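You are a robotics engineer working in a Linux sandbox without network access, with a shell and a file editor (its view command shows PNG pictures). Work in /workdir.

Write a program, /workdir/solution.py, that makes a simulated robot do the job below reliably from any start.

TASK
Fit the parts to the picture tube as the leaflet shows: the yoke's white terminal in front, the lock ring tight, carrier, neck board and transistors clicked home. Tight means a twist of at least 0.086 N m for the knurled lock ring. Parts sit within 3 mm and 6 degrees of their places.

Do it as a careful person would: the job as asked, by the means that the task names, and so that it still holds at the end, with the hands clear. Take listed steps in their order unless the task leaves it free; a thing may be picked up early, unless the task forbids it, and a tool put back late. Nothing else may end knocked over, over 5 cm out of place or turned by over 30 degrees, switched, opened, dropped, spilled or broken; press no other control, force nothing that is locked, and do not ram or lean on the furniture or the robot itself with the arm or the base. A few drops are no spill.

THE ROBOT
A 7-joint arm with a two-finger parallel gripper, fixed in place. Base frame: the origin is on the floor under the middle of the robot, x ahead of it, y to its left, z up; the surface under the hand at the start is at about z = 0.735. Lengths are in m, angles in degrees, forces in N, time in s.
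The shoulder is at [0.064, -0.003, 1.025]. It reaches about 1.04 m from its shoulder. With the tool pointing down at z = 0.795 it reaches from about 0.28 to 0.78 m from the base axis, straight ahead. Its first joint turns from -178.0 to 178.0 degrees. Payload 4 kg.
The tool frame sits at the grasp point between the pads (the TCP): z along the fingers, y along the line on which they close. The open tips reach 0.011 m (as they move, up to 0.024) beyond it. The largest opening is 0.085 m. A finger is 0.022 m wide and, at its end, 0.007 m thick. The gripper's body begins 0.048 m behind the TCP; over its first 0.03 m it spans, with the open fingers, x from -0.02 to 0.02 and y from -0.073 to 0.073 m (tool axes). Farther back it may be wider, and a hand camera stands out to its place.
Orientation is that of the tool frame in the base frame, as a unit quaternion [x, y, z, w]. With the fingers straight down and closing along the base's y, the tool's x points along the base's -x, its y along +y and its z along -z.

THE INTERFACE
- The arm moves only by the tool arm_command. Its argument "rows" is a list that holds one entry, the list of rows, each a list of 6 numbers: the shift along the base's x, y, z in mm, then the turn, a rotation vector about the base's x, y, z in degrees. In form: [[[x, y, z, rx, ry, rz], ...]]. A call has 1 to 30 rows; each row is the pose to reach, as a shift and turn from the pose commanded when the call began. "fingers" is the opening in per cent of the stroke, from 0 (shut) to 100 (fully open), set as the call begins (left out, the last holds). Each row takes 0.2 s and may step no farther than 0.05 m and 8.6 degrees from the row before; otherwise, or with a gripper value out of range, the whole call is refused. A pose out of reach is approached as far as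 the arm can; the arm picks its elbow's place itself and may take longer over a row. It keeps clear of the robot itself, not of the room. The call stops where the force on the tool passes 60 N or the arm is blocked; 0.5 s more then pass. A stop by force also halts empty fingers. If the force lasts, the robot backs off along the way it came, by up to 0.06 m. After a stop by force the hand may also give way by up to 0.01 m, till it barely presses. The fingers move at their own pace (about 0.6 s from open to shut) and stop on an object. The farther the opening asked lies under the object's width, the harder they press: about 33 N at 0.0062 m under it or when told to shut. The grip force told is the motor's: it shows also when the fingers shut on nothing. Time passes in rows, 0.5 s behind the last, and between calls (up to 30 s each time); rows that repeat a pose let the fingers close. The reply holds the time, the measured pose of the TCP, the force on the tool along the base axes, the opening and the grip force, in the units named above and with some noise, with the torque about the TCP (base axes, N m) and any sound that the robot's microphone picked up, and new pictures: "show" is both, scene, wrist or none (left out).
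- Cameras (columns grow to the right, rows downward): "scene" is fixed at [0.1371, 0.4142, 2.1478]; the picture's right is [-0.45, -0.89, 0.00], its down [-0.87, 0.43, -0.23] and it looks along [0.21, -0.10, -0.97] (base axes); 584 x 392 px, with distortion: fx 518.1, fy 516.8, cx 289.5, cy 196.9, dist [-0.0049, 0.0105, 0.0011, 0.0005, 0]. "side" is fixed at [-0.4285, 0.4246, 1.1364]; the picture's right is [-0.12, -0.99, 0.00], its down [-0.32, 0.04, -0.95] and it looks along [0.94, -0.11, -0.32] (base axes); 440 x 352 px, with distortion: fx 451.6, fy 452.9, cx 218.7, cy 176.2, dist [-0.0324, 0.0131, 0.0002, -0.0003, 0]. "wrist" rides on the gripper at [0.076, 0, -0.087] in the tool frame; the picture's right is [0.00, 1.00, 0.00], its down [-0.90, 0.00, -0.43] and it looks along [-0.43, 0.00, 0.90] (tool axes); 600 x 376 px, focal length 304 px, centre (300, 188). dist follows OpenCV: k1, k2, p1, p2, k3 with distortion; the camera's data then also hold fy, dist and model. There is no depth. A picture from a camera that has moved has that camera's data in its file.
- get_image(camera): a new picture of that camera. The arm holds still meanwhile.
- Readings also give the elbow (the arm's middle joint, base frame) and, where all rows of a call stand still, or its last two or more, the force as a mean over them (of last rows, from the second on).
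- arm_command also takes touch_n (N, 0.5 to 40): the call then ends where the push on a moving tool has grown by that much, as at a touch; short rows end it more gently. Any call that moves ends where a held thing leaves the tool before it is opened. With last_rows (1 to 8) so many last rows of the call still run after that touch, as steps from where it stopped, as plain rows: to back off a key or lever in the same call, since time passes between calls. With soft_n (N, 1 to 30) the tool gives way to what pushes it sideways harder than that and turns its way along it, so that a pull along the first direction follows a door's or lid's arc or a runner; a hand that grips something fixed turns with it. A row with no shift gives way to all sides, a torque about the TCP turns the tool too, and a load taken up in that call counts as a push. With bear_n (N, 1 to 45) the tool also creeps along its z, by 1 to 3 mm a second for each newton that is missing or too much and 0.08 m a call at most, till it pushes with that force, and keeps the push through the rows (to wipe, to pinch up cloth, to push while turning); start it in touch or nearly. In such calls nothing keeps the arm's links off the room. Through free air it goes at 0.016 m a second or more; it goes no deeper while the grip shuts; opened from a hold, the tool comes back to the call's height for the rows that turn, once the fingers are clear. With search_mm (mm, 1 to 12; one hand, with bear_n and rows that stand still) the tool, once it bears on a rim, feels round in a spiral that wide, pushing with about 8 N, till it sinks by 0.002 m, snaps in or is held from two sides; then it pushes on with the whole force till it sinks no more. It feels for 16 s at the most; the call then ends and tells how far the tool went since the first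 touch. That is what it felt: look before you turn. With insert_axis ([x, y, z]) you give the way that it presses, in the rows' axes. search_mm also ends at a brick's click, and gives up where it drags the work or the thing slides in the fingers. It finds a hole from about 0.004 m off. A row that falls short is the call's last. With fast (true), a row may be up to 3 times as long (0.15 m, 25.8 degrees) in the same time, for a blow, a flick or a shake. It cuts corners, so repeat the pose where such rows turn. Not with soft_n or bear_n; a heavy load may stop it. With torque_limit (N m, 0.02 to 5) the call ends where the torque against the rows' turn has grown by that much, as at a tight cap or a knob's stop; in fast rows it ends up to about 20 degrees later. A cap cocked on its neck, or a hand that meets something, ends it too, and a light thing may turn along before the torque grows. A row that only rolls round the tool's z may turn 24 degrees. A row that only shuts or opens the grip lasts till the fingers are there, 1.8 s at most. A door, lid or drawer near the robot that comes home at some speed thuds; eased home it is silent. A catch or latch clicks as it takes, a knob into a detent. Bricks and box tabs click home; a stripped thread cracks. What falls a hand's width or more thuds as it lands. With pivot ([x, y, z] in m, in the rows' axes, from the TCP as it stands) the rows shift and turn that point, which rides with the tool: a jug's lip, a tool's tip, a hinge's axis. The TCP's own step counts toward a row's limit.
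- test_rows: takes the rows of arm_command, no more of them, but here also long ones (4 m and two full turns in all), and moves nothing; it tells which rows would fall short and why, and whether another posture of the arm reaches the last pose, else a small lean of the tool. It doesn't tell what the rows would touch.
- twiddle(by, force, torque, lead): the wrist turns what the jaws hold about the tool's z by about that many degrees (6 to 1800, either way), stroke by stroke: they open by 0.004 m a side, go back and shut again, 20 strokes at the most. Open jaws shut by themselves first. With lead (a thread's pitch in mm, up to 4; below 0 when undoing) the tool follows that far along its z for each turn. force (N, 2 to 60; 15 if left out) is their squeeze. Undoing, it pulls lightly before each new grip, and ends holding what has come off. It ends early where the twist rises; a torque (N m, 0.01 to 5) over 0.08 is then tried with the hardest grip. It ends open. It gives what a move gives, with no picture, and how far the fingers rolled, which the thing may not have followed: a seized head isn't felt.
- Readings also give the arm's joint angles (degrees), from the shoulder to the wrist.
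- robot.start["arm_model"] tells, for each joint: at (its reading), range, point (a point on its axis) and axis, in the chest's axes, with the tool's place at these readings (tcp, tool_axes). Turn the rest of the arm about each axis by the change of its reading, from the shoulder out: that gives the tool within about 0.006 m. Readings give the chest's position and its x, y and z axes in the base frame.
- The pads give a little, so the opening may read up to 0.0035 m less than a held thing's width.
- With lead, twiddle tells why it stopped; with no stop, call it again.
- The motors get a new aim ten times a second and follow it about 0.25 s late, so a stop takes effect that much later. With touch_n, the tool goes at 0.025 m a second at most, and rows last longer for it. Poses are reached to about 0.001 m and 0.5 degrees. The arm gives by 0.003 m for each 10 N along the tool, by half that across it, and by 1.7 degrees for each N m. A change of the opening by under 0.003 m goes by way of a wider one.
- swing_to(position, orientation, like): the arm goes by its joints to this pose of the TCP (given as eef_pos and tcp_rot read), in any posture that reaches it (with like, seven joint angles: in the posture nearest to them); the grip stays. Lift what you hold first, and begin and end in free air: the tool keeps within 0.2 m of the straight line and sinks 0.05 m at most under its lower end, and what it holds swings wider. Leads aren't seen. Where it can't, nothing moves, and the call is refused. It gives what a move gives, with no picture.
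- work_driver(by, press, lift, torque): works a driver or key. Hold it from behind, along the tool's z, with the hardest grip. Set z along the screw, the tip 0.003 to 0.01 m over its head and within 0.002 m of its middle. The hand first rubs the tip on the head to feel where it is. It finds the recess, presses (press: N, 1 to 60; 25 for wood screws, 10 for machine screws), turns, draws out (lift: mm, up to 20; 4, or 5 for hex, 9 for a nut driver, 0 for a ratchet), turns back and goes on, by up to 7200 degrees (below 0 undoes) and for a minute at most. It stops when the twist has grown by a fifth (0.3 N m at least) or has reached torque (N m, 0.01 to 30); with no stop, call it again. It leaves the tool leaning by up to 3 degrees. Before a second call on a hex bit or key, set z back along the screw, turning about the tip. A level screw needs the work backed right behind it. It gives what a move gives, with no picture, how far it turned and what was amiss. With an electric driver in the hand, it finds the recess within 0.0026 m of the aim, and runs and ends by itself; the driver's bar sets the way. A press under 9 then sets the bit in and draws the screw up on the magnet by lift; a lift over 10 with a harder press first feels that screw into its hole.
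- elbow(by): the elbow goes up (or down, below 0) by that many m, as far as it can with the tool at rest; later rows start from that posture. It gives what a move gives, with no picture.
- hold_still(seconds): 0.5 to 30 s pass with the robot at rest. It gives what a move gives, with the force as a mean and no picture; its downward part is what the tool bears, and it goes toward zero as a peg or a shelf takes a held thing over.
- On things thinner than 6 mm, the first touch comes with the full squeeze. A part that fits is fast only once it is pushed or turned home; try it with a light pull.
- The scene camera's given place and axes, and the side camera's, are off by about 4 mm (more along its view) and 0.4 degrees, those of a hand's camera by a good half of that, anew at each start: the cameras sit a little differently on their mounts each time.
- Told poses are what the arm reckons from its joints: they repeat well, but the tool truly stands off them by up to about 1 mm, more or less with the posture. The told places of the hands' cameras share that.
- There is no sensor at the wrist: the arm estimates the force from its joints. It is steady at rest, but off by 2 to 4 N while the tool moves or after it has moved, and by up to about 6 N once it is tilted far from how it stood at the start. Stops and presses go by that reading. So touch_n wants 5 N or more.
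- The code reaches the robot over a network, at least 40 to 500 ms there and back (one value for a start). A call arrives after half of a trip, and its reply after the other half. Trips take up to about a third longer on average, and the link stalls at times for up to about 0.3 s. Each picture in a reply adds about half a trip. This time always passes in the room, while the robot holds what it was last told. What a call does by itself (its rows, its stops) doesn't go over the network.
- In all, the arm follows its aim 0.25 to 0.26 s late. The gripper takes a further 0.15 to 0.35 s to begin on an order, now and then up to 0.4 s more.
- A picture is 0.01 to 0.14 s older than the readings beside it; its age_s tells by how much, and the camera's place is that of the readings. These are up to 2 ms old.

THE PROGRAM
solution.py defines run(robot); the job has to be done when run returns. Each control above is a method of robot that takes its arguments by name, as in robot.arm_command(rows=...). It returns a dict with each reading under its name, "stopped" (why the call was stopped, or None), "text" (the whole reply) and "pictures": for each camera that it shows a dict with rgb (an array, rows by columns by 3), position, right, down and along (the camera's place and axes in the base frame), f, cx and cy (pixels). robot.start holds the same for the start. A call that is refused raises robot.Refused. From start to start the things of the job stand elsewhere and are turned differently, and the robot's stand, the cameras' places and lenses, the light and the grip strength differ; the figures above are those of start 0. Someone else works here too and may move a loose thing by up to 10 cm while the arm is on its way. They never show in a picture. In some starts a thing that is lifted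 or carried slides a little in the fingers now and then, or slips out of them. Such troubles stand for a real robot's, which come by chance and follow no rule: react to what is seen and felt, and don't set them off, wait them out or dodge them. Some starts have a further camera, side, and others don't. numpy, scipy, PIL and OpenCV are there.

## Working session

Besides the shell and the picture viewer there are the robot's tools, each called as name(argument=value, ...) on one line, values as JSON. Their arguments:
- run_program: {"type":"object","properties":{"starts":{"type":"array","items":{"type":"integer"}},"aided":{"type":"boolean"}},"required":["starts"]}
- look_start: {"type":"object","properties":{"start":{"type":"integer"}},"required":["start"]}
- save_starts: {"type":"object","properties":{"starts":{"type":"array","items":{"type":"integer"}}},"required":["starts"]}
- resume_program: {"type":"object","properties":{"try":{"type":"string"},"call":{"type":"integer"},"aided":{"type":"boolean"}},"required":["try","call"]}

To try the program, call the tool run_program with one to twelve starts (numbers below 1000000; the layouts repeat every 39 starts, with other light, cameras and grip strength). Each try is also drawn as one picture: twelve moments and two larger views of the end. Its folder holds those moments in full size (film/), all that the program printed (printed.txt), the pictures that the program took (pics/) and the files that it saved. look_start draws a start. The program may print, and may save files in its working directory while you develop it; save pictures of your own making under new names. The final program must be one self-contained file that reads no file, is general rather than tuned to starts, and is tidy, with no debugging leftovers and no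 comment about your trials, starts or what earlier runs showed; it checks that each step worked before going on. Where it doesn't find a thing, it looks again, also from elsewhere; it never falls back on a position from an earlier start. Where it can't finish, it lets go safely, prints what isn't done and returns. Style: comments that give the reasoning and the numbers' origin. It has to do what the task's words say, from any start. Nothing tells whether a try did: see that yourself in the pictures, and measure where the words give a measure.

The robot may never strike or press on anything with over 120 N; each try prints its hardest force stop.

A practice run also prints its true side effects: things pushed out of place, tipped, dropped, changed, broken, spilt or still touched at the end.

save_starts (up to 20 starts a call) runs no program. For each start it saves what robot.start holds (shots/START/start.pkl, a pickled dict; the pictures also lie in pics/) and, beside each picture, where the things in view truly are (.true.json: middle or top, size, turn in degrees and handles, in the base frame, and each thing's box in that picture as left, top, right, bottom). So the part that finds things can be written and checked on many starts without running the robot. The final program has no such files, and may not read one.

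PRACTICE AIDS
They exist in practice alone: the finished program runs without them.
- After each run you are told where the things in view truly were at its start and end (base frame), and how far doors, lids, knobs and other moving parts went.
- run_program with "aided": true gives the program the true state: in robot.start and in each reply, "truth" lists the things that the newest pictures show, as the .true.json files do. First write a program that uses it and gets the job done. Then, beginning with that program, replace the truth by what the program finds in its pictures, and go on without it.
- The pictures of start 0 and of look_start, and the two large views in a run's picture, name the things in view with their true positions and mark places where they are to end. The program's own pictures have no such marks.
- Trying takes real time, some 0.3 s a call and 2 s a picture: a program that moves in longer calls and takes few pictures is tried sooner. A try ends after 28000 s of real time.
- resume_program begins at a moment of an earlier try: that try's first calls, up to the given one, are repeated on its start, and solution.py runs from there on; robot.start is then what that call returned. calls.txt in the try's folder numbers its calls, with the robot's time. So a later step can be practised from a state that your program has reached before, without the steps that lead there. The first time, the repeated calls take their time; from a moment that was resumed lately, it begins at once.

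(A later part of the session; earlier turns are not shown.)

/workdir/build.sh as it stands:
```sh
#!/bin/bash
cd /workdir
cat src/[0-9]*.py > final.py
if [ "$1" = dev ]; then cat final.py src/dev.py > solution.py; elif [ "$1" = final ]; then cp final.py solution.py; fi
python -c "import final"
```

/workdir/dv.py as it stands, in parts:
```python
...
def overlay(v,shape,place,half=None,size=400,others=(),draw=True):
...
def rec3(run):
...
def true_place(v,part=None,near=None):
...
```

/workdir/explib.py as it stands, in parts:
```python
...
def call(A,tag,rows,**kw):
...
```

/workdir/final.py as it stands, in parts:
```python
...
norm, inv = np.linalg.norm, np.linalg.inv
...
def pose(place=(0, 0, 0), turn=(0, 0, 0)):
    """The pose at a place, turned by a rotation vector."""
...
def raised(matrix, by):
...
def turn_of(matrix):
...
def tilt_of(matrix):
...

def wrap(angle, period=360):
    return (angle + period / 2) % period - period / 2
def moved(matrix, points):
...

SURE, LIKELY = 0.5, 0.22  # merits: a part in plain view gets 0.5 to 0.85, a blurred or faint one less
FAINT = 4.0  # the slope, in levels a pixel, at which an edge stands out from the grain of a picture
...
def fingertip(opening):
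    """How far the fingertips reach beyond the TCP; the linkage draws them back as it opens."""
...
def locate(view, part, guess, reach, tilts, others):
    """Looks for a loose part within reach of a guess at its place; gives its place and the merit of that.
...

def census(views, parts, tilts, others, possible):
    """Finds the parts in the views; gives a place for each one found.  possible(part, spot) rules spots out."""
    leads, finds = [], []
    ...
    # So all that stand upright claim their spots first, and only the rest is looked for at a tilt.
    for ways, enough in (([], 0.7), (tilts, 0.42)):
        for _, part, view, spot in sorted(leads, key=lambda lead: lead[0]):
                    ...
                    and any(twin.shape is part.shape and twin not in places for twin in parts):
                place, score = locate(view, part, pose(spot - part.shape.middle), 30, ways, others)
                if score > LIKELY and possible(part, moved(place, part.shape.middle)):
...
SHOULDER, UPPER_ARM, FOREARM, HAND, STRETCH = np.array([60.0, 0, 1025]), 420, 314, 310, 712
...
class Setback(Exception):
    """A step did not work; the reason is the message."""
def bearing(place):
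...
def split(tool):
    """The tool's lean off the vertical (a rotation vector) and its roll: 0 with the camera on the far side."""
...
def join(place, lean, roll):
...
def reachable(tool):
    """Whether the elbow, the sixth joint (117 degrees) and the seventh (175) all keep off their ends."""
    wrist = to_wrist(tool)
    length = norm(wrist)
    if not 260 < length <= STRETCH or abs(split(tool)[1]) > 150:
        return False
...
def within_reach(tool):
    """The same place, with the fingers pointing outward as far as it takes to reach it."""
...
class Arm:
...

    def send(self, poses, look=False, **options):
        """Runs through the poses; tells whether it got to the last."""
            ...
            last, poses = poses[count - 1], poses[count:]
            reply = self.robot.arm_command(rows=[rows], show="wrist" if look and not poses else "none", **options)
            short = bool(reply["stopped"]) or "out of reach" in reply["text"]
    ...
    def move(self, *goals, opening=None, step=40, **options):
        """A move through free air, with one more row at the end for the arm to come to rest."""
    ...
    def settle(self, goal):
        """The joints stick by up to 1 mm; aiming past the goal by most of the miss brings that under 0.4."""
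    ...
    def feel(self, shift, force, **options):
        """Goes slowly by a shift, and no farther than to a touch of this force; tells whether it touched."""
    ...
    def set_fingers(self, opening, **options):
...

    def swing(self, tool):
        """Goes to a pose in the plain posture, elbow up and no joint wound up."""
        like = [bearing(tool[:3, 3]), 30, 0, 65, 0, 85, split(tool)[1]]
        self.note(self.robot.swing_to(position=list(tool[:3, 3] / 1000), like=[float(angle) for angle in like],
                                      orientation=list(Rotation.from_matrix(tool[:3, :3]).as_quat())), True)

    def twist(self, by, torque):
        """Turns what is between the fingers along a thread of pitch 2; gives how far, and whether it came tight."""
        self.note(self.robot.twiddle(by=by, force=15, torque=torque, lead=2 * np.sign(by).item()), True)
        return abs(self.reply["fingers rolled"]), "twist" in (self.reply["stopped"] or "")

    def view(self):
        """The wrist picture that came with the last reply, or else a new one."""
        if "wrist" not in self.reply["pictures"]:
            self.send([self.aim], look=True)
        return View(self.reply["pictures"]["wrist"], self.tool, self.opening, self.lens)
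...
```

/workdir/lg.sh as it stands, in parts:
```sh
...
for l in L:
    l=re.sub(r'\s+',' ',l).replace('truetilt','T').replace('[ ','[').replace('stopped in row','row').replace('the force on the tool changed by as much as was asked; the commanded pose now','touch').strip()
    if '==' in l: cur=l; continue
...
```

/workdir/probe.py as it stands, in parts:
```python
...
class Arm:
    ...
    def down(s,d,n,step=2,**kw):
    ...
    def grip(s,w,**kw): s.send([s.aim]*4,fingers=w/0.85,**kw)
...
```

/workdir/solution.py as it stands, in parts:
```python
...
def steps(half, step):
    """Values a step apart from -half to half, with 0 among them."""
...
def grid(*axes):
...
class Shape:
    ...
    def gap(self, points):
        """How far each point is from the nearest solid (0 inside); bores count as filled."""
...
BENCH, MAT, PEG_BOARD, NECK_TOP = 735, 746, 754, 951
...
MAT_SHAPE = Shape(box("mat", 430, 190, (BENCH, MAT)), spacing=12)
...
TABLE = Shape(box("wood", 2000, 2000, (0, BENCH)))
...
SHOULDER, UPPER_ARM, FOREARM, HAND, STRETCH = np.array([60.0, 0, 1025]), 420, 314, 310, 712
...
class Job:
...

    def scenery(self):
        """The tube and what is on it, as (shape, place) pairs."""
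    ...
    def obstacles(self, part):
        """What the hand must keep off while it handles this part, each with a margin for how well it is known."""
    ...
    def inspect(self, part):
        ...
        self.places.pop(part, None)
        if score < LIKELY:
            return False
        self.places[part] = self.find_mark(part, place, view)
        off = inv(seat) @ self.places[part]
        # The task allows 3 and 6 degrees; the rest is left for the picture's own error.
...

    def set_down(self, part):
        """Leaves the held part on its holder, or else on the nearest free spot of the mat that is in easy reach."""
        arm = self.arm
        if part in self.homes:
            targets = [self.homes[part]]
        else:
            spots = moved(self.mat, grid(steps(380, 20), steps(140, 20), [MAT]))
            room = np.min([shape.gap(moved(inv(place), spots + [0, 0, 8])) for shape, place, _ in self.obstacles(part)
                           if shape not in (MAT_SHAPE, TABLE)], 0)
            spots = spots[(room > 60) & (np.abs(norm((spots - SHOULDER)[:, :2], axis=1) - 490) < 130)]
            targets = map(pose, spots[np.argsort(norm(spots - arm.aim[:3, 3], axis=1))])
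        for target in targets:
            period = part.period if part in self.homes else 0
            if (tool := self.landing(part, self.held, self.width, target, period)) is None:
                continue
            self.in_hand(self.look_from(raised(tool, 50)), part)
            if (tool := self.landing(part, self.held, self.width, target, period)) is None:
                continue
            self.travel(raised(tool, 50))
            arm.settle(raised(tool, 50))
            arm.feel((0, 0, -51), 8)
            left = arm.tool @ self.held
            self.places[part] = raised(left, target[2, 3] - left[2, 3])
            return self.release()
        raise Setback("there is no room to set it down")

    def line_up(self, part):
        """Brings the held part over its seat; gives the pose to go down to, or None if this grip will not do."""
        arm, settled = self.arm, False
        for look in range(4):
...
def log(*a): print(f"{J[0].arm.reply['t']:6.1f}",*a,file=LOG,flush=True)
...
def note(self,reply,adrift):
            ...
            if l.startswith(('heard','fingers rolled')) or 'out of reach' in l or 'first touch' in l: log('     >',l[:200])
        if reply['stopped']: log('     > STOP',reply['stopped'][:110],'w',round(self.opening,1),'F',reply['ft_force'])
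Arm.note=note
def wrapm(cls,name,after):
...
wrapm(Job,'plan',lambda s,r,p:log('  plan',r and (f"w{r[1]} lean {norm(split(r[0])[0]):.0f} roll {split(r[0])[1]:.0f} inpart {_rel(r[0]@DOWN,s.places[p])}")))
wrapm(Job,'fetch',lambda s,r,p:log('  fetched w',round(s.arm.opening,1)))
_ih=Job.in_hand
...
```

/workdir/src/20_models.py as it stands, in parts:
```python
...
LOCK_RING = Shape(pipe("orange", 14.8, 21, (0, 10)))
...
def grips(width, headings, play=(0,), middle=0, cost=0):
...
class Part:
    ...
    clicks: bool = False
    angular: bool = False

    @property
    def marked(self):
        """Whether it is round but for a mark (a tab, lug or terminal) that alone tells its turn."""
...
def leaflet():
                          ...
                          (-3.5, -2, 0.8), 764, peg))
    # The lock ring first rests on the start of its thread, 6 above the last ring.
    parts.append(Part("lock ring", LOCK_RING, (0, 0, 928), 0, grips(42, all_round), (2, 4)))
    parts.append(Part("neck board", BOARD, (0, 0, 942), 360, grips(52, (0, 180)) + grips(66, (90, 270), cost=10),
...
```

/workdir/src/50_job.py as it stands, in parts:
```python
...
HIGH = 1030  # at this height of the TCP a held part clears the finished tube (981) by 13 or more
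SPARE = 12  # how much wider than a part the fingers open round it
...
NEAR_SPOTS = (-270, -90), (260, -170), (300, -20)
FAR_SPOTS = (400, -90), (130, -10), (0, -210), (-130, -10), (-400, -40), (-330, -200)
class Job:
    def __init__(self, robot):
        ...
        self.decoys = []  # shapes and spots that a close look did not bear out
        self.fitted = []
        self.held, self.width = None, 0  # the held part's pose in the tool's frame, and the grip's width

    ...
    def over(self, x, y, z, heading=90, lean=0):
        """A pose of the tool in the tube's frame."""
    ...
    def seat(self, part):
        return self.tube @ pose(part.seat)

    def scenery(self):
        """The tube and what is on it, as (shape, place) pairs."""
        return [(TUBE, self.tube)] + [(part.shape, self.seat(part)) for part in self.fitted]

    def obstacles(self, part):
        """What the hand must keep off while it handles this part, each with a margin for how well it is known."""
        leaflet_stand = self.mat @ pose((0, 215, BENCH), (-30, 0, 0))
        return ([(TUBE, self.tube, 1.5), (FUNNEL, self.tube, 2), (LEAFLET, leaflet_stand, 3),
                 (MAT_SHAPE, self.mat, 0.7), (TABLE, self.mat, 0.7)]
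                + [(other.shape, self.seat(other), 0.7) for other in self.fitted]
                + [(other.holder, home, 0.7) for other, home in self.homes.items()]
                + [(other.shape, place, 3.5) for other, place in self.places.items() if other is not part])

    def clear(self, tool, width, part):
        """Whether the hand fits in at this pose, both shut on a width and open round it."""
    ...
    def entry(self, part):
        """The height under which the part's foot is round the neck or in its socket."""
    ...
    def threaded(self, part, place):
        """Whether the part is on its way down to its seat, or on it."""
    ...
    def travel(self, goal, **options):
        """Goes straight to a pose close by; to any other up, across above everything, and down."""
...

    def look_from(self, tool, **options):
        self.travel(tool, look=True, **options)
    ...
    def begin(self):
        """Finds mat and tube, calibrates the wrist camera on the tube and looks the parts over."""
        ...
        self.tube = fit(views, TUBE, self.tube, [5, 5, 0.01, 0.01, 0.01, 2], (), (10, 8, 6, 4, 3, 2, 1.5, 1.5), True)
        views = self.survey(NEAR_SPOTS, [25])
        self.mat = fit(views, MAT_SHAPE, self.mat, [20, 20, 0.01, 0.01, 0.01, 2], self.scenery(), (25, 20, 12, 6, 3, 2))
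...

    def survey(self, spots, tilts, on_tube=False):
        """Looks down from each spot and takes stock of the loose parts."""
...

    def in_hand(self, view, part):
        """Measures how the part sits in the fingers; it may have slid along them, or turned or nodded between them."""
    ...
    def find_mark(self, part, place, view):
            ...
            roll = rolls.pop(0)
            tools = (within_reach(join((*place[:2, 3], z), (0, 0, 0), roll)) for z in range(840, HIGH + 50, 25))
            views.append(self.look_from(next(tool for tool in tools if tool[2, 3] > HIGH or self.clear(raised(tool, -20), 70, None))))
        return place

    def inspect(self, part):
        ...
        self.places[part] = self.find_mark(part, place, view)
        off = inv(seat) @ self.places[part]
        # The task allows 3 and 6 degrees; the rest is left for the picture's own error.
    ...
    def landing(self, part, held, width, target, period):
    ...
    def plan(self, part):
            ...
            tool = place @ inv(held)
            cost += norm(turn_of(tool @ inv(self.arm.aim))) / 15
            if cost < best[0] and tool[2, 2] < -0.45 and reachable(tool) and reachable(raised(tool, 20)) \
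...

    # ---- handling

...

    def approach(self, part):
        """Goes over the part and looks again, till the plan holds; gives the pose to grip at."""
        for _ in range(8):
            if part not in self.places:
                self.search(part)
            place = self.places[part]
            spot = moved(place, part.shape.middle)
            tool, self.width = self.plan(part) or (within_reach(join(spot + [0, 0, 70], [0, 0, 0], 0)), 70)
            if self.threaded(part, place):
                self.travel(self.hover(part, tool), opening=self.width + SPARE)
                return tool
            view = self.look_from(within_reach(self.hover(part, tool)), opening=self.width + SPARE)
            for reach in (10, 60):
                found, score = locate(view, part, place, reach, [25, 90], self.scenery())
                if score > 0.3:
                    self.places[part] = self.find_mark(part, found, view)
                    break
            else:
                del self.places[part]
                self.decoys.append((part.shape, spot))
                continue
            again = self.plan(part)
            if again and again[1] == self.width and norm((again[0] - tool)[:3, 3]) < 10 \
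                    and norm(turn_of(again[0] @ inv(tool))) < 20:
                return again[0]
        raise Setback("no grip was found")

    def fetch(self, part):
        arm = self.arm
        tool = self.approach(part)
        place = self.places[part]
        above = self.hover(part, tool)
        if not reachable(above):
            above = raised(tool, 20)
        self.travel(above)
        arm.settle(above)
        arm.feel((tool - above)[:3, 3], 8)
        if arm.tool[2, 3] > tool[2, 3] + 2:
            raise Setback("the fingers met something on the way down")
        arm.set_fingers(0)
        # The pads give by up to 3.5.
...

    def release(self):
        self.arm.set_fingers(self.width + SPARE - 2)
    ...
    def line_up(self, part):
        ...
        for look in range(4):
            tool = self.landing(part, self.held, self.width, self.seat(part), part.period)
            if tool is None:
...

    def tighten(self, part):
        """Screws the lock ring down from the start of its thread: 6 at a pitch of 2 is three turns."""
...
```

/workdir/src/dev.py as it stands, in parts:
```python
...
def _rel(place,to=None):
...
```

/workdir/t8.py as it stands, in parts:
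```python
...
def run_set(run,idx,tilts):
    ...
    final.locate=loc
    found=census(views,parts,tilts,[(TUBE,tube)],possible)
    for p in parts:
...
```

```bash
cd /workdir && cp -r src tmp/src_v1 && python - <<'E'
from sub import *
# ---- models
sub('M','''    angular: bool = False

''','''    angular: bool = False
    thread: float = 0  # how far it has to be screwed down

''')
sub('M','''    # The lock ring first rests on the start of its thread, 6 above the last ring.
    parts.append(Part("lock ring", LOCK_RING, (0, 0, 928), 0, grips(42, all_round), (2, 4)))''','''    parts.append(Part("lock ring", LOCK_RING, (0, 0, 922), 0, grips(42, all_round), (2, 4), thread=6))''')
# ---- arm
sub('A','''    if not 260 < length <= STRETCH or abs(split(tool)[1]) > 150:''','''    if not 260 < length <= STRETCH or norm(wrist[:2]) < 150 or abs(split(tool)[1]) > 150:''')
sub('A','''    """Whether the elbow, the sixth joint (117 degrees) and the seventh (175) all keep off their ends."""''','''    """Whether the wrist keeps off the body, and the elbow, joint 6 (117 degrees) and joint 7 (175) off their ends."""''')
sub('A','''    def send(self, poses''','''    def call(self, control, **arguments):
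        try:
            return control(**arguments)
        except self.robot.Refused as refusal:
            raise Setback(str(refusal)) from refusal

    def send(self, poses''')
sub('A','''            reply = self.robot.arm_command(rows=[rows], show''','''            reply = self.call(self.robot.arm_command, rows=[rows], show''')
between('A','    def swing(','    def view(','''    def swing(self, tool):
        """Goes to a pose in the plain posture, elbow up and no joint wound up; failing that, straight there."""
        like = [float(angle) for angle in (bearing(tool[:3, 3]), 30, 0, 65, 0, 85, split(tool)[1])]
        try:
            self.note(self.robot.swing_to(position=list(tool[:3, 3] / 1000), like=like,
                                          orientation=list(Rotation.from_matrix(tool[:3, :3]).as_quat())), True)
        except self.robot.Refused:
            self.move(tool)

    def twist(self, by, torque):
        """Turns what is between the fingers along a thread of pitch 2; gives how far, and whether it came tight."""
        self.note(self.call(self.robot.twiddle, by=by, force=15, torque=torque, lead=2 if by > 0 else -2), True)
        return abs(self.reply["fingers rolled"]), "twist" in (self.reply["stopped"] or "")

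''')
# ---- vision
sub('V','''SURE, LIKELY = 0.5, 0.22  # merits: a part in plain view gets 0.5 to 0.85, a blurred or faint one less''','''LIKELY = 0.22  # the least merit taken for a part; one in plain view gets 0.5 to 0.85, a blurred one less''')
sub('V','''def census(views, parts, tilts, others, possible):
    """Finds the parts in the views; gives a place for each one found.  possible(part, spot) rules spots out."""''','''def census(views, parts, tilts, others, possible):
    """Gives a place for each part found in the views; tilts(part) and possible(part, spots) tell where to look."""''')
sub('V','for ways, enough in (([], 0.7), (tilts, 0.42)):','for tilted, enough in ((False, 0.7), (True, 0.42)):')
sub('V','30, ways, others)','30, tilts(part) if tilted else [], others)')
sub('t8.py','census(views,parts,tilts,','census(views,parts,lambda p:tilts,')
# ---- job
sub('J','''        self.fitted = []
''','''        self.fallen = set()  # parts that may lie on their side
        self.shunned = []  # poses of the tool at which a grip has failed
        self.fitted = []
''')
sub('J','''        return self.tube @ pose(part.seat)
''','''        return self.tube @ pose(part.seat)

    def rest(self, part):
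        """Where the part is let go: its seat, or the start of its thread."""
        return raised(self.seat(part), part.thread)

    def tilts(self, part):
        """The tilts to look for a part at: propped up on some edge or, after a fall, on its side."""
        return [30, 95] if part in self.fallen else [30]

    def note(self, part, place):
        self.places[part] = place
        if part.holder and part not in self.fallen and abs(place[2, 3] - part.level) < 2 and tilt_of(place) < 1:
            self.homes[part] = place
''')
sub('J','''    def look_from(self''','''    def unwind(self):
        """Joints 1 and 3 can wind up against each other.  A swing undoes that; it may sink by 50 on its way."""
        arm = self.arm
        if abs(arm.reply["joint angles"][2]) > 50:
            arm.move(raised(arm.aim, max(0, HIGH + 50 - arm.aim[2, 3])))
            arm.swing(within_reach(self.over(0, -60, HIGH + 50)))

    def look_from(self''')
sub('J','self.survey(NEAR_SPOTS, [25])','self.survey(NEAR_SPOTS)')
between('J','    def survey(','    def in_hand(','''    def survey(self, spots, on_tube=False):
        """Looks down from each spot and takes stock of the loose parts."""
        def possible(part, spots):
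            """On the mat or a little beside it, but short of the leaflet, whose drawings look like the parts."""
            along, across, _ = np.moveaxis(moved(inv(self.mat), spots), -1, 0)
            free = (np.abs(along) < (700 if on_tube else 540)) & (-200 < across) & (across < 208)
            if not on_tube:
                free &= (np.abs(moved(inv(self.tube), spots)[..., :2]) > (108, 90)).any(-1)
            for shape, decoy in self.decoys:
                free &= (norm((spots - decoy)[..., :2], axis=-1) > 25) | (shape is not part.shape)
            return free

        # The camera looks 25.5 degrees inward, so this lean turns it straight down, 31 beyond the TCP.
        views = [self.look_from(self.over(x, y - 31, HIGH, 90, 25.5), opening=85) for x, y in spots]
        self.places = {}
        for part, place in census(views, self.parts[len(self.fitted):], self.tilts, self.scenery(), possible).items():
            self.note(part, place)
        return views

    def search(self, part):
        self.survey(NEAR_SPOTS)
        if part not in self.places:
            self.decoys.clear()
            self.fallen.add(part)
            self.survey(NEAR_SPOTS + FAR_SPOTS, True)
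        if part not in self.places:
            raise Setback("it was not found")

    def look_at(self, part, tool, opening):
        """Looks for a loose part close up and notes its place; where it is not, the spot is a decoy."""
        place = self.places.pop(part)
        view = self.look_from(within_reach(tool), opening=opening)
        for reach in (10, 50):
            found, score = locate(view, part, place, reach, self.tilts(part), self.scenery())
            if score > 0.3:
                return self.note(part, self.find_mark(part, found, view))
            if part in self.homes and part not in self.fallen:
                # Its holder may have been moved, and the neighbours with it: all of that has to be seen anew.
                self.homes = {other: home for other, home in self.homes.items() if other.holder is not part.holder}
                if not self.decoys:
                    break
        self.decoys.append((part.shape, moved(place, part.shape.middle)))

''')
sub('J','''        off = inv(seat) @ self.places[part]''','''        off = inv(seat) @ self.places[part]''')
between('J','            cost += norm(turn_of(tool','    # ---- handling','''            cost += norm(turn_of(tool @ inv(self.arm.aim))) / 15 + sum(30 * alike(tool, bad) for bad in self.shunned)
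            if cost < best[0] and tool[2, 2] < -0.45 and reachable(tool) and reachable(raised(tool, 20)) \\
                    and all(self.clear(raised(tool, up), grip.width, part) for up in (0, 50, 100)):
                # A grip that will not do on the tube costs a second one, after setting the part down.
                direct = (abs(lean) <= 20 or part.angular) and (threaded or self.landing(
                    part, held, grip.width, self.rest(part), part.period) is not None)
                best = min(best, (cost + 40 * (not direct), (tool, grip.width)), key=lambda entry: entry[0])
        return best[1]

''')
sub('B','''def wrap(''','''def alike(one, other):
    """Whether two poses are within 10 mm and 20 degrees of each other."""
    return norm((one - other)[:3, 3]) < 10 and norm(turn_of(one @ inv(other))) < 20


def wrap(''')
between('J','    def approach(','    def release(','''    def approach(self, part):
        """Goes over the part and looks again, till the plan holds; gives the pose to grip at and the grip's width."""
        last = None  # the plan that the last look was taken for; False after a plain look from above
        for _ in range(10):
            if part not in self.places:
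                self.search(part)
                last = None
            planned, spot = self.plan(part), moved(self.places[part], part.shape.middle)
            if planned and (self.threaded(part, self.places[part]) or last and last[1] == planned[1] and alike(last[0], planned[0])):
                return planned
            if planned and (last is not None or norm(split(planned[0])[0]) < 21):
                self.look_at(part, self.hover(part, planned[0]), planned[1] + SPARE)
                last = planned
            elif last is None:  # a tilt seen from afar is too unsure to lean the hand for
                self.look_at(part, join((*spot[:2], self.headroom(spot)), (0, 0, 0), 0), 82)
                last = False
            else:  # what can't be gripped may not be the part at all
                self.decoys.append((part.shape, spot))
                del self.places[part]
        raise Setback("no grip was found")

    def fetch(self, part):
        arm = self.arm
        tool, self.width = self.approach(part)
        above = self.hover(part, tool)
        if not reachable(above):
            above = raised(tool, 20)
        self.travel(above, opening=self.width + SPARE)
        arm.settle(above)
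        arm.feel((tool - above)[:3, 3], 8)
        place = self.places.pop(part)
        if arm.tool[2, 3] < tool[2, 3] + 2:
            arm.set_fingers(0)
        # The pads give by up to 3.5.  Fingers that met something on their way down are still open.
        if not -5.5 < arm.opening - self.width < 2.5:
            self.shunned.append(tool)
            self.release()
            raise Setback("the fingers did not close on it")
        # The pads centre the part between them, so only the tool's other two misses stay in the grip.
        self.held = inv(tool @ pose(moved(inv(tool), arm.tool[:3, 3]) * [1, 0, 1])) @ place
        if not self.threaded(part, place):
            arm.move(raised(arm.aim, 20), step=5)

''')
sub('J','''            tools = (within_reach(join((*place[:2, 3], z), (0, 0, 0), roll)) for z in range(840, HIGH + 50, 25))
            views.append(self.look_from(next(tool for tool in tools if tool[2, 3] > HIGH or self.clear(raised(tool, -20), 70, None))))
''','''            views.append(self.look_from(self.overlook(place[:3, 3], roll)))
''')
sub('J','''    def look_from(self''','''    def overlook(self, spot, roll):
        """The lowest pose over a spot, 70 or more above it and fingers down, in which the hand has 20 to spare."""
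        tools = (within_reach(join((*spot[:2], z), (0, 0, 0), roll)) for z in np.arange(spot[2] + 70, HIGH + 100, 20))
        return next(tool for tool in tools if tool[2, 3] > HIGH or self.clear(raised(tool, -20), 70, None))

    def look_from(self''')
sub('J','''self.look_at(part, join((*spot[:2], self.headroom(spot)), (0, 0, 0), 0), 82)''','''self.look_at(part, self.overlook(spot, 0), 82)''')
sub('J','''            tool = self.landing(part, self.held, self.width, self.seat(part), part.period)''','''            tool = self.landing(part, self.held, self.width, self.rest(part), part.period)''')
between('J','    def tighten(',None,'''    def screw(self, part, way):
        """Works the lock ring down (1) or up (-1) a turn at a time, which keeps the arm's posture.

        Tells whether it came tight: at 0.2 N m, twice what is asked, within the first few degrees of a call.
        """
        arm, tight = self.arm, False
        tool = self.over(0, 0, self.places[part][2, 3] + 4 + fingertip(42))
        self.travel(raised(tool, 35), opening=42 + SPARE)
        arm.settle(raised(tool, 35))
        arm.feel((0, 0, -35), 8)
        height = self.places[part][2, 3] - part.seat[2]
        for _ in range(7 if way > 0 else round((part.thread - height) / 2) + 1):
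            turned, stopped = arm.twist(360 * way, 0.2 if way > 0 else 0.5)
            if tight := way > 0 and stopped and turned < 15:
                break
        self.width = 42
        self.release()
        arm.move(raised(arm.aim, 60))
        return tight

    def tighten(self, part):
        """Screws the lock ring home; tells whether it is tight there.  One that binds on its way is run back up."""
        for _ in range(3):
            self.inspect(part)
            if part not in self.places or self.places[part][2, 3] > self.rest(part)[2, 3] + 2.5:
                return False
            if self.screw(part, 1):
                if self.inspect(part):
                    return True
                if part in self.places:
                    self.screw(part, -1)
        return False

    def recover(self, part):
        """Frees the hand after a setback, unless it still holds the part, and looks for the part if it is on the tube."""
        arm = self.arm
        if self.held is not None and arm.opening < self.width - 7:
            self.fallen.add(part)
            self.release()
        if self.held is None and part not in self.places and norm((arm.tool - self.seat(part))[:2, 3]) < 60:
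            return self.inspect(part) and not (part.clicks or part.thread)
        return False

    def install(self, part):
        """Fits a part and sees that it sits right; after a setback it finds out where the part is and goes on."""
        for attempt in range(10):
            try:
                if attempt and self.recover(part):
                    break
                if self.held is None:
                    self.unwind()
                    self.fetch(part)
                self.deliver(part)
                if self.tighten(part) if part.thread else self.inspect(part):
                    break
                raise Setback("it does not sit right")
            except Setback as setback:
                print(f"{part.name}: {setback}")
        else:
            raise Setback("ten attempts failed")
        del self.places[part]
        self.fitted.append(part)

    def leave(self):
        """Puts down whatever is held and takes the hand well above the tube and toward the robot."""
        if self.held is not None:
            self.set_down(self.parts[len(self.fitted)])
        if self.tube is not None:
            self.travel(self.over(0, -130, 1060))


def run(robot):
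    job = Job(robot)
    try:
        job.begin()
        for part in job.parts:
            job.install(part)
    except Setback as setback:
        print(f"Stopped: {setback}. Not done:", ", ".join(part.name for part in job.parts[len(job.fitted):]))
    try:
        job.leave()
    except Setback as setback:
        print(f"The hand is not clear: {setback}")
''')
E
sed -n '/def look_at/,/def in_hand/p' src/50_job.py >/dev/null; ./build.sh
```

```text
(no output)
```

```bash
cd /workdir && python - <<'E'
from sub import *
between('J','    def note(self','    def scenery(','''    def note(self, part, place):
        """Notes where a loose part is, and with it where its holder is."""
        if part.holder and part not in self.fallen and abs(place[2, 3] - part.level) < 2 and tilt_of(place) < 1:
            mates = [other for other in self.homes if other.holder is part.holder]
            if part in mates and all(norm((self.homes[other] - place)[:2, 3]) > 12 for other in mates):
                for other in mates:  # the holder has been moved, with all that is on it
                    del self.homes[other]
                    self.places.pop(other, None)
            self.homes[part] = place
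        self.places[part] = place

''')
between('J','            if part in self.homes and part not in self.fallen:','        self.decoys.append((part.shape, moved(place','')
sub('J','''        if score < LIKELY:
            return False
        self.places[part] = self.find_mark''','''        if score < LIKELY:
            self.fallen.add(part)
            return False
        self.places[part] = self.find_mark''')
between('J','    def set_down(','    def line_up(','''    def set_down(self, part):
        """Leaves the held part on its holder, or else on the nearest free spot of the mat that is in easy reach."""
        arm = self.arm
        spots = moved(self.mat, grid(steps(380, 20), steps(140, 20), [MAT]))
        room = np.min([shape.gap(moved(inv(place), spots + [0, 0, 8])) for shape, place, _ in self.obstacles(part)
                       if shape not in (MAT_SHAPE, TABLE)], 0)
        # It wants 60 of room all round, and to be 360 to 620 from the shoulder, where the hand can lean any way.
        faults = np.maximum(60 - room, 0) * 2 + np.maximum(np.abs(norm((spots - SHOULDER)[:, :2], axis=1) - 490) - 130, 0)
        spots = spots[np.argsort(faults + norm(spots - arm.aim[:3, 3], axis=1) / 20)]
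        targets = [(self.homes[part], part.period)] if part in self.homes else []
        for target, period in targets + [(pose(spot), 0) for spot in spots[:20]]:
            if (tool := self.landing(part, self.held, self.width, target, period)) is None:
                continue
            self.in_hand(self.look_from(raised(tool, 50)), part)
            if (tool := self.landing(part, self.held, self.width, target, period)) is None:
                continue
            self.travel(raised(tool, 50))
            arm.settle(raised(tool, 50))
            arm.feel((0, 0, -51), 8)
            left = arm.tool @ self.held
            self.places[part] = raised(left, target[2, 3] - left[2, 3])
            return self.release()
        # This grip can't stand it upright, so it is laid down as it hangs.
        self.travel(join(spots[0] + [0, 0, 110], (0, 0, 0), 0))
        arm.feel((0, 0, -100), 8)
        self.fallen.add(part)
        self.release()

''')
sub('D',"wrapm(Job,'fetch',lambda s,r,p:log('  fetched w',round(s.arm.opening,1)))","wrapm(Job,'fetch',lambda s,r,p:log('  fetched w',round(s.arm.opening,1),'J',np.round(s.arm.reply['joint angles']).astype(int)))\nwrapm(Arm,'swing',lambda s,r,p:log('  swing J',np.round(s.reply['joint angles']).astype(int)))")
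sub('D',"log('     > STOP',reply['stopped'][:110],'w',round(self.opening,1),'F',reply['ft_force'])","log('     > STOP',reply['stopped'][:70].replace('stopped in ',''),'w',round(self.opening,1),'F',reply['ft_force'],'at',moved(inv(J[0].tube),self.tool[:3,3]))")
E
sed -i "s/'the force on the tool changed by as much as was asked; the commanded pose now','touch'/'the force on the tool changed by as much as was ask','touch'/" lg.sh
./build.sh dev; python -m pyflakes solution.py 2>/dev/null | head
```

```text
(no output)
```

run_program(starts=[10,27,0,25], aided=true)

```text
start 10: the program crashed; ended at 648 s after 216 calls; force stops 0; side effects: none; picture: runs/017_start10/film.png
truly, at the start (base frame, m): picture tube middle [0.507, -0.02, 0.848], turned -90.0 degrees; deflection yoke middle [0.427, -0.205, 0.769], turned -125.0 degrees; yoke clamp middle [0.393, -0.453, 0.75], turned 38.0 degrees; black magnet ring middle [0.542, 0.29, 0.765], turned -90.0 degrees; black magnet ring middle [0.452, 0.22, 0.765], turned -90.0 degrees; white spacer ring middle [0.452, 0.36, 0.765], turned -90.0 degrees; red magnet ring middle [0.542, 0.15, 0.765], turned -90.0 degrees; red magnet ring middle [0.452, 0.29, 0.765], turned -90.0 degrees; white spacer ring middle [0.542, 0.22, 0.765], turned -90.0 degrees; blue magnet ring middle [0.452, 0.15, 0.765], turned -90.0 degrees; blue magnet ring middle [0.542, 0.36, 0.765], turned -90.0 degrees; ring carrier middle [0.447, -0.288, 0.767], turned -90.0 degrees; knurled lock ring middle [0.565, -0.285, 0.751], turned 172.0 degrees; neck board middle [0.552, -0.385, 0.757], turned -90.0 degrees; red gun transistor middle [0.475, -0.385, 0.765], turned -90.0 degrees; green gun transistor middle [0.399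, -0.385, 0.765], turned -90.0 degrees
truly, at the end (base frame, m): picture tube middle [0.507, -0.02, 0.848], turned -90.0 degrees; deflection yoke middle [0.507, -0.02, 0.861], turned -89.0 degrees; yoke clamp middle [0.507, -0.024, 0.889], turned -90.0 degrees; black magnet ring middle [0.507, -0.021, 0.9], turned -90.0 degrees; black magnet ring middle [0.507, -0.019, 0.903], turned -90.0 degrees; white spacer ring middle [0.507, -0.02, 0.906], turned -108.0 degrees; red magnet ring middle [0.507, -0.02, 0.912], turned -90.0 degrees; red magnet ring middle [0.507, -0.02, 0.909], turned -92.0 degrees; white spacer ring middle [0.507, -0.02, 0.915], turned -90.0 degrees; blue magnet ring middle [0.507, -0.02, 0.918], turned -92.0 degrees; blue magnet ring middle [0.507, -0.02, 0.921], turned -91.0 degrees; ring carrier middle [0.507, -0.02, 0.915], turned -1.0 degrees; knurled lock ring middle [0.507, -0.02, 0.927], turned 162.0 degrees; neck board middle [0.552, -0.385, 0.757], turned -90.0 degrees; red gun transistor middle [0.475, -0.385, 0.765], turned -90.0 degrees; green gun transistor middle [0.399, -0.385, 0.765], turned -90.0 degrees
Traceback (most recent call last):
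  File "solution.py", line 1476, in run
    try: _run(robot)
         ~~~~^^^^^^^
  File "solution.py", line 1374, in run
    job.install(part)
    ~~~~~~~~~~~^^^^^^
  File "solution.py", line 1464, in install
    log('==',p.name); _in(s,p)
                      ~~~^^^^^
  File "solution.py", line 1351, in install
    if self.tighten(part) if part.thread else self.inspect(part):
       ~~~~~~~~~~~~^^^^^^
  File "solution.py", line 1324, in tighten
    if self.screw(part, 1):
       ~~~~~~~~~~^^^^^^^^^
  File "solution.py", line 1314, in screw
    self.release()
    ~~~~~~~~~~~~^^
  File "solution.py", line 1460, in release
    p=s.parts[len(s.fitted)]; log('  release at',_rel(s.arm.tool@s.held,s.seat(p)),'F',s.arm.reply['ft_force']); _rl(s)
                                                      ~~~~~~~~~~^~~~~~~
ValueError: matmul: Input operand 1 does not have enough dimensions (has 0, gufunc core with signature (n?,k),(k,m?)->(n?,m?) requires 1)

start 27: the program crashed; ended at 731 s after 205 calls; force stops 0; side effects: none; picture: runs/017_start27/film.png
truly, at the start (base frame, m): picture tube middle [0.514, 0.415, 0.848], turned -45.0 degrees; deflection yoke middle [0.588, 0.228, 0.769], turned -80.0 degrees; yoke clamp middle [0.421, 0.324, 0.751], turned -126.0 degrees; black magnet ring middle [0.32, 0.659, 0.765], turned -45.0 degrees; black magnet ring middle [0.305, 0.546, 0.765], turned -45.0 degrees; white spacer ring middle [0.206, 0.645, 0.765], turned -45.0 degrees; red magnet ring middle [0.419, 0.56, 0.765], turned -45.0 degrees; red magnet ring middle [0.256, 0.595, 0.765], turned -45.0 degrees; white spacer ring middle [0.369, 0.61, 0.765], turned -45.0 degrees; blue magnet ring middle [0.355, 0.496, 0.765], turned -45.0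 degrees; blue magnet ring middle [0.27, 0.709, 0.765], turned -45.0 degrees; ring carrier middle [0.661, 0.183, 0.767], turned -45.0 degrees; knurled lock ring middle [0.735, 0.257, 0.751], turned -45.0 degrees; neck board middle [0.804, 0.189, 0.757], turned -45.0 degrees; red gun transistor middle [0.75, 0.134, 0.765], turned -45.0 degrees; green gun transistor middle [0.696, 0.081, 0.765], turned -45.0 degrees
truly, at the end (base frame, m): picture tube middle [0.514, 0.415, 0.848], turned -45.0 degrees; deflection yoke middle [0.514, 0.415, 0.861], turned -46.0 degrees; yoke clamp middle [0.517, 0.412, 0.889], turned -46.0 degrees; black magnet ring middle [0.514, 0.415, 0.9], turned -45.0 degrees; black magnet ring middle [0.514, 0.415, 0.903], turned -45.0 degrees; white spacer ring middle [0.514, 0.415, 0.906], turned 45.0 degrees; red magnet ring middle [0.514, 0.415, 0.912], turned -45.0 degrees; red magnet ring middle [0.514, 0.415, 0.909], turned -45.0 degrees; white spacer ring middle [0.514, 0.415, 0.915], turned -45.0 degrees; blue magnet ring middle [0.514, 0.416, 0.918], turned -45.0 degrees; blue magnet ring middle [0.514, 0.415, 0.921], turned -46.0 degrees; ring carrier middle [0.514, 0.415, 0.915], turned 38.0 degrees; knurled lock ring middle [0.514, 0.415, 0.927], turned -56.0 degrees; neck board middle [0.804, 0.189, 0.757], turned -45.0 degrees; red gun transistor middle [0.75, 0.134, 0.765], turned -45.0 degrees; green gun transistor middle [0.696, 0.081, 0.765], turned -45.0 degrees
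yoke: stopped in row 6: the held thing left the tool; the commanded pose is now the measured one
Traceback (most recent call last):
  File "solution.py", line 1476, in run
    try: _run(robot)
         ~~~~^^^^^^^
  File "solution.py", line 1374, in run
    job.install(part)
    ~~~~~~~~~~~^^^^^^
  File "solution.py", line 1464, in install
    log('==',p.name); _in(s,p)
                      ~~~^^^^^
  File "solution.py", line 1351, in install
    if self.tighten(part) if part.thread else self.inspect(part):
       ~~~~~~~~~~~~^^^^^^
  File "solution.py", line 1324, in tighten
    if self.screw(part, 1):
       ~~~~~~~~~~^^^^^^^^^
  File "solution.py", line 1314, in screw
    self.release()
    ~~~~~~~~~~~~^^
  File "solution.py", line 1460, in release
    p=s.parts[len(s.fitted)]; log('  release at',_rel(s.arm.tool@s.held,s.seat(p)),'F',s.arm.reply['ft_force']); _rl(s)
                                                      ~~~~~~~~~~^~~~~~~
ValueError: matmul: Input operand 1 does not have enough dimensions (has 0, gufunc core with signature (n?,k),(k,m?)->(n?,m?) requires 1)

start 0: the program crashed; ended at 104 s after 31 calls; force stops 0; side effects: none; picture: runs/017_start0/film.png
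truly, at the start (base frame, m): picture tube middle [0.476, 0.302, 0.848], turned -46.0 degrees; deflection yoke middle [0.549, 0.114, 0.769], turned -81.0 degrees; yoke clamp middle [0.688, 0.216, 0.751], turned 152.0 degrees; black magnet ring middle [0.284, 0.548, 0.765], turned -46.0 degrees; black magnet ring middle [0.269, 0.435, 0.765], turned -46.0 degrees; white spacer ring middle [0.171, 0.535, 0.765], turned -46.0 degrees; red magnet ring middle [0.382, 0.448, 0.765], turned -46.0 degrees; red magnet ring middle [0.22, 0.485, 0.765], turned -46.0 degrees; white spacer ring middle [0.333, 0.498, 0.765], turned -46.0 degrees; blue magnet ring middle [0.318, 0.385, 0.765], turned -46.0 degrees; blue magnet ring middle [0.236, 0.598, 0.765], turned -46.0 degrees; ring carrier middle [0.621, 0.069, 0.767], turned -46.0 degrees; knurled lock ring middle [0.696, 0.142, 0.751], turned -46.0 degrees; neck board middle [0.764, 0.073, 0.757], turned -46.0 degrees; red gun transistor middle [0.709, 0.019, 0.765], turned -46.0 degrees; green gun transistor middle [0.655, -0.034, 0.765], turned -46.0 degrees
truly, at the end (base frame, m): picture tube middle [0.476, 0.302, 0.848], turned -46.0 degrees; deflection yoke middle [0.476, 0.302, 0.861], turned -46.0 degrees; yoke clamp middle [0.635, 0.247, 0.751], turned 155.0 degrees; black magnet ring middle [0.284, 0.548, 0.765], turned -46.0 degrees; black magnet ring middle [0.269, 0.435, 0.765], turned -46.0 degrees; white spacer ring middle [0.171, 0.535, 0.765], turned -46.0 degrees; red magnet ring middle [0.382, 0.448, 0.765], turned -46.0 degrees; red magnet ring middle [0.22, 0.485, 0.765], turned -46.0 degrees; white spacer ring middle [0.333, 0.498, 0.765], turned -46.0 degrees; blue magnet ring middle [0.318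, 0.385, 0.765], turned -46.0 degrees; blue magnet ring middle [0.236, 0.598, 0.765], turned -46.0 degrees; ring carrier middle [0.621, 0.069, 0.767], turned -46.0 degrees; knurled lock ring middle [0.696, 0.142, 0.751], turned -46.0 degrees; neck board middle [0.764, 0.073, 0.757], turned -46.0 degrees; red gun transistor middle [0.709, 0.019, 0.765], turned -46.0 degrees; green gun transistor middle [0.655, -0.034, 0.765], turned -46.0 degrees
Traceback (most recent call last):
  File "solution.py", line 1476, in run
    try: _run(robot)
         ~~~~^^^^^^^
  File "solution.py", line 1374, in run
    job.install(part)
    ~~~~~~~~~~~^^^^^^
  File "solution.py", line 1464, in install
    log('==',p.name); _in(s,p)
                      ~~~^^^^^
  File "solution.py", line 1349, in install
    self.fetch(part)
    ~~~~~~~~~~^^^^^^
  File "solution.py", line 1420, in g
    r=f(self,*a,**k); after(self,r,*a,**k); return r
  File "solution.py", line 1200, in fetch
    self.release()
    ~~~~~~~~~~~~^^
  File "solution.py", line 1460, in release
    p=s.parts[len(s.fitted)]; log('  release at',_rel(s.arm.tool@s.held,s.seat(p)),'F',s.arm.reply['ft_force']); _rl(s)
                                                      ~~~~~~~~~~^~~~~~~
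ValueError: matmul: Input operand 1 does not have enough dimensions (has 0, gufunc core with signature (n?,k),(k,m?)->(n?,m?) requires 1)

start 25: the program crashed; ended at 599 s after 196 calls; force stops 0; side effects: none; picture: runs/017_start25/film.png
truly, at the start (base frame, m): picture tube middle [0.408, 0.38, 0.848], turned -45.0 degrees; deflection yoke middle [0.482, 0.192, 0.769], turned -80.0 degrees; yoke clamp middle [0.759, 0.195, 0.751], turned -65.0 degrees; black magnet ring middle [0.214, 0.624, 0.765], turned -45.0 degrees; black magnet ring middle [0.199, 0.511, 0.765], turned -45.0 degrees; white spacer ring middle [0.1, 0.61, 0.765], turned -45.0 degrees; red magnet ring middle [0.313, 0.525, 0.765], turned -45.0 degrees; red magnet ring middle [0.15, 0.56, 0.765], turned -45.0 degrees; white spacer ring middle [0.263, 0.574, 0.765], turned -45.0 degrees; blue magnet ring middle [0.249, 0.461, 0.765], turned -45.0 degrees; blue magnet ring middle [0.164, 0.673, 0.765], turned -45.0 degrees; ring carrier middle [0.555, 0.148, 0.767], turned -45.0 degrees; knurled lock ring middle [0.629, 0.222, 0.751], turned -45.0 degrees; neck board middle [0.698, 0.153, 0.757], turned -45.0 degrees; red gun transistor middle [0.643, 0.099, 0.765], turned -45.0 degrees; green gun transistor middle [0.59, 0.045, 0.765], turned -45.0 degrees
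truly, at the end (base frame, m): picture tube middle [0.408, 0.38, 0.848], turned -45.0 degrees; deflection yoke middle [0.408, 0.38, 0.861], turned -45.0 degrees; yoke clamp middle [0.41, 0.377, 0.889], turned -46.0 degrees; black magnet ring middle [0.408, 0.38, 0.9], turned -44.0 degrees; black magnet ring middle [0.408, 0.38, 0.903], turned -44.0 degrees; white spacer ring middle [0.408, 0.38, 0.906], turned -121.0 degrees; red magnet ring middle [0.408, 0.38, 0.912], turned -45.0 degrees; red magnet ring middle [0.408, 0.38, 0.909], turned -47.0 degrees; white spacer ring middle [0.408, 0.38, 0.915], turned -34.0 degrees; blue magnet ring middle [0.408, 0.38, 0.921], turned -47.0 degrees; blue magnet ring middle [0.408, 0.379, 0.918], turned -45.0 degrees; ring carrier middle [0.408, 0.38, 0.915], turned 30.0 degrees; knurled lock ring middle [0.408, 0.38, 0.927], turned -42.0 degrees; neck board middle [0.698, 0.153, 0.757], turned -45.0 degrees; red gun transistor middle [0.643, 0.099, 0.765], turned -45.0 degrees; green gun transistor middle [0.59, 0.045, 0.765], turned -45.0 degrees
Traceback (most recent call last):
  File "solution.py", line 1476, in run
    try: _run(robot)
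         ~~~~^^^^^^^
  File "solution.py", line 1374, in run
    job.install(part)
    ~~~~~~~~~~~^^^^^^
  File "solution.py", line 1464, in install
    log('==',p.name); _in(s,p)
                      ~~~^^^^^
  File "solution.py", line 1351, in install
    if self.tighten(part) if part.thread else self.inspect(part):
       ~~~~~~~~~~~~^^^^^^
  File "solution.py", line 1324, in tighten
    if self.screw(part, 1):
       ~~~~~~~~~~^^^^^^^^^
  File "solution.py", line 1314, in screw
    self.release()
    ~~~~~~~~~~~~^^
  File "solution.py", line 1460, in release
    p=s.parts[len(s.fitted)]; log('  release at',_rel(s.arm.tool@s.held,s.seat(p)),'F',s.arm.reply['ft_force']); _rl(s)
                                                      ~~~~~~~~~~^~~~~~~
ValueError: matmul: Input operand 1 does not have enough dimensions (has 0, gufunc core with signature (n?,k),(k,m?)->(n?,m?) requires 1)
```

```bash
cd /workdir && python - <<'E'
from sub import *
sub('D',"p=s.parts[len(s.fitted)]; log('  release at',_rel(s.arm.tool@s.held,s.seat(p)),'F',s.arm.reply['ft_force']); _rl(s)","p=s.parts[len(s.fitted)]; log('  release at',s.held is not None and _rel(s.arm.tool@s.held,s.seat(p)) or '-','F',s.arm.reply['ft_force']); _rl(s)")
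E
./lg.sh 017_start10 017_start27 017_start25 | cut -c1-170; sed -n '/== clamp/,$p' runs/017_start0/log.txt | cut -c1-200
```

```text
### 017_start10
43.3 == yoke
   78.4 in_hand#9 True change [1.4 -0.3 5.1] y7.0 t0.9 [0.34, 0.66] ERR[0.4 0.4 0.9] y-0.2 T 0
100.1 == clamp
   100.1 plan w34 lean 31 roll -19 inpart [1. 0. 25.7] y180.0 t5.0
   108.4 locate#13 10 [432.4 -115.8 744.7] y129.4 t35.1 0.62 [0.4, 0.67, 0.72, 0.66, 0.72] ERR[-2.8 1.1 13.7] y1.4 T 35
   108.4 plan w34 lean 31 roll -56 inpart [0.9 0.4 25.7] y-156.0 t5.0
   115.5 locate#14 10 [432.3 -115.4 744.4] y125.4 t37.4 0.64 [0.19, 0.73, 0.73, 0.69, 0.74] ERR[-3. 1.4 13.4] y-2.6 T 35
   115.5 plan w34 lean 28 roll -59 inpart [3.7 1.6 26.4] y-156.0 t10.0
   137.3 in_hand#15 True change [-0.6 1.1 0. ] y-13.0 t2.1 [0.53, 0.56] ERR[0.4 0.5 1.3] y-1.2 T 4
162.3 == carrier
   192.7 > STOP row 30: touch w 28.9 F [0.2, 1.6, 2.6] at [0.3 -1.6 945.2]
318.6 == red magnet ring
   341.2 in_hand#37 True change [-1.8 -0.3 -0.3] y-10.0 t1.6 [0.5, 0.51] ERR[0.4 -1.3 -0.8] y0.3 T 1
429.6 == blue magnet ring
   452.0 in_hand#49 True change [-1. -0.3 -0.4] y-8.0 t1.6 [0.52, 0.54] ERR[-0.4 -1.5 -1.9] y-0.1 T 0
468.9 == blue magnet ring
   501.1 in_hand#55 True change [0.2 -0.1 -2.1] y-10.0 t0.4 [0.51, 0.59] ERR[-0.4 0.3 -0.1] y-0.7 T 1
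507.2 == lock ring
   538.0 inspect#59 False [-0.1 0.5 5.9] y-0.0 t0.1 [0.27, 0.77] ERR[-0. -0. -0.1] y0.1 T 0
  end  647.8      > STOP the twist a
### 017_start27
42.2 == yoke
   55.4 locate#8 10 [187.7 -83.5 746. ] y-33.1 t0.0 0.0 [0.0, 0.0, 0.01] ERR[16.6 -80.6 -0. ] y14.9 T 0
   55.4 locate#8 50 [183.8 -10.7 746. ] y-33.1 t0.0 0.04 [0.04, 0.04, 0.05] ERR[12.7 -7.8 0. ] y14.9 T 0
   97.2 > STOP row 6: the held thing left the tool; the commanded pose is w 0.0 F [-0.3, -2.4, -2.6] at [169.5 6.3 823.7]
   97.2 !!!! yoke: row 6: the held thing left the tool; the commanded pose is now the measured one
532.2 == blue magnet ring
   556.7 in_hand#58 True change [-2.9 -0.7 -2.8] y26.9 t2.7 [0.27, 0.4] ERR[-0.6 -0.4 -0. ] y0.9 T 2
575.1 == lock ring
   609.9 inspect#64 False [0. 0.4 6.2] y-0.0 t0.4 [0.26, 0.76] ERR[0. 0.4 0.2] y-0.0 T 0
  end  730.9      > STOP the twist a
### 017_start25
277.4 == red magnet ring
   296.9 in_hand#34 True change [-2.2 0.8 -0.4] y-8.0 t2.7 [0.35, 0.4] ERR[-0.6 -1.9 -3. ] y-0.0 T 0
   306.2 in_hand#36 True change [2.1 0.3 -2.6] y-0.1 t2.9 [0.41, 0.5] ERR[-0.5 -0.2 1.5] y-0.3 T 3
341.8 == white spacer
   362.2 in_hand#43 True change [0.2 1.1 -3.3] y0.0 t0.4 [0.46, 0.58] ERR[-0. -0.1 0.7] y-0.0 T 0
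448.1 == lock ring
   478.1 inspect#57 False [0.2 0.2 6.6] y-0.0 t1.1 [0.2, 0.69] ERR[0.3 0.4 0.6] y0.0 T 0
  end  598.5      > STOP the twist a
  83.0 == clamp
  89.2   swing J [28 20 -9 75  3 85  7]
  89.2   plan w34 lean 0 roll -45 inpart [ 0.   0.  24.8] y180.0 t0.0
  94.2   locate#12 10 [213.4  90.9 746.2] y-161.6 t0.0 0.51 [0.26, 0.51, 0.51, 0.37, 0.45] ERR[ 0.9 -3.   0.2] y0.4 truetilt 0
  94.2     turn 1 0 lead 8.9
  94.2   plan w34 lean 0 roll -46 inpart [ 0.  -0.  24.8] y180.0 t0.0
```

```bash
cd /workdir && tail -8 runs/017_start0/calls.txt; cat > t15.py <<'E'
from dv import *
V=rec3('017_start0'); v=V[12]; p=v.part
T,t=true_place(v); print(t)
P,s=locate(v,p,T,10,[30],v.scenery); print(s,(inv(v.tube)@P)[:3,3],(inv(v.tube)@T)[:3,3])
sheet([v.rgb,np.hstack([overlay(v,p.shape,P,size=300),overlay(v,p.shape,T,size=300)]),np.array(tools.Image.open(sorted(glob.glob('runs/017_start0/film/*'))[-1]).convert('RGB'))[:400,:600]],2,'tmp/a.png')
E
python t15.py
```

```text
24 78.0 s arm_command
25 83.0 s arm_command
26 84.7 s arm_command
27 89.2 s swing_to
28 94.2 s arm_command
29 95.9 s arm_command
30 102.1 s arm_command
31 104.1 s arm_command
{'name': 'yoke clamp', 'centre': [0.688, 0.216, 0.751], 'size': [0.042, 0.032, 0.01], 'yaw': 152.0, 'tilt': 0, 'foot_top_z': [0.746, 0.756]}
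0.5096609314810887 [213.45  90.9  746.22] [212.55  93.87 746.  ]
```

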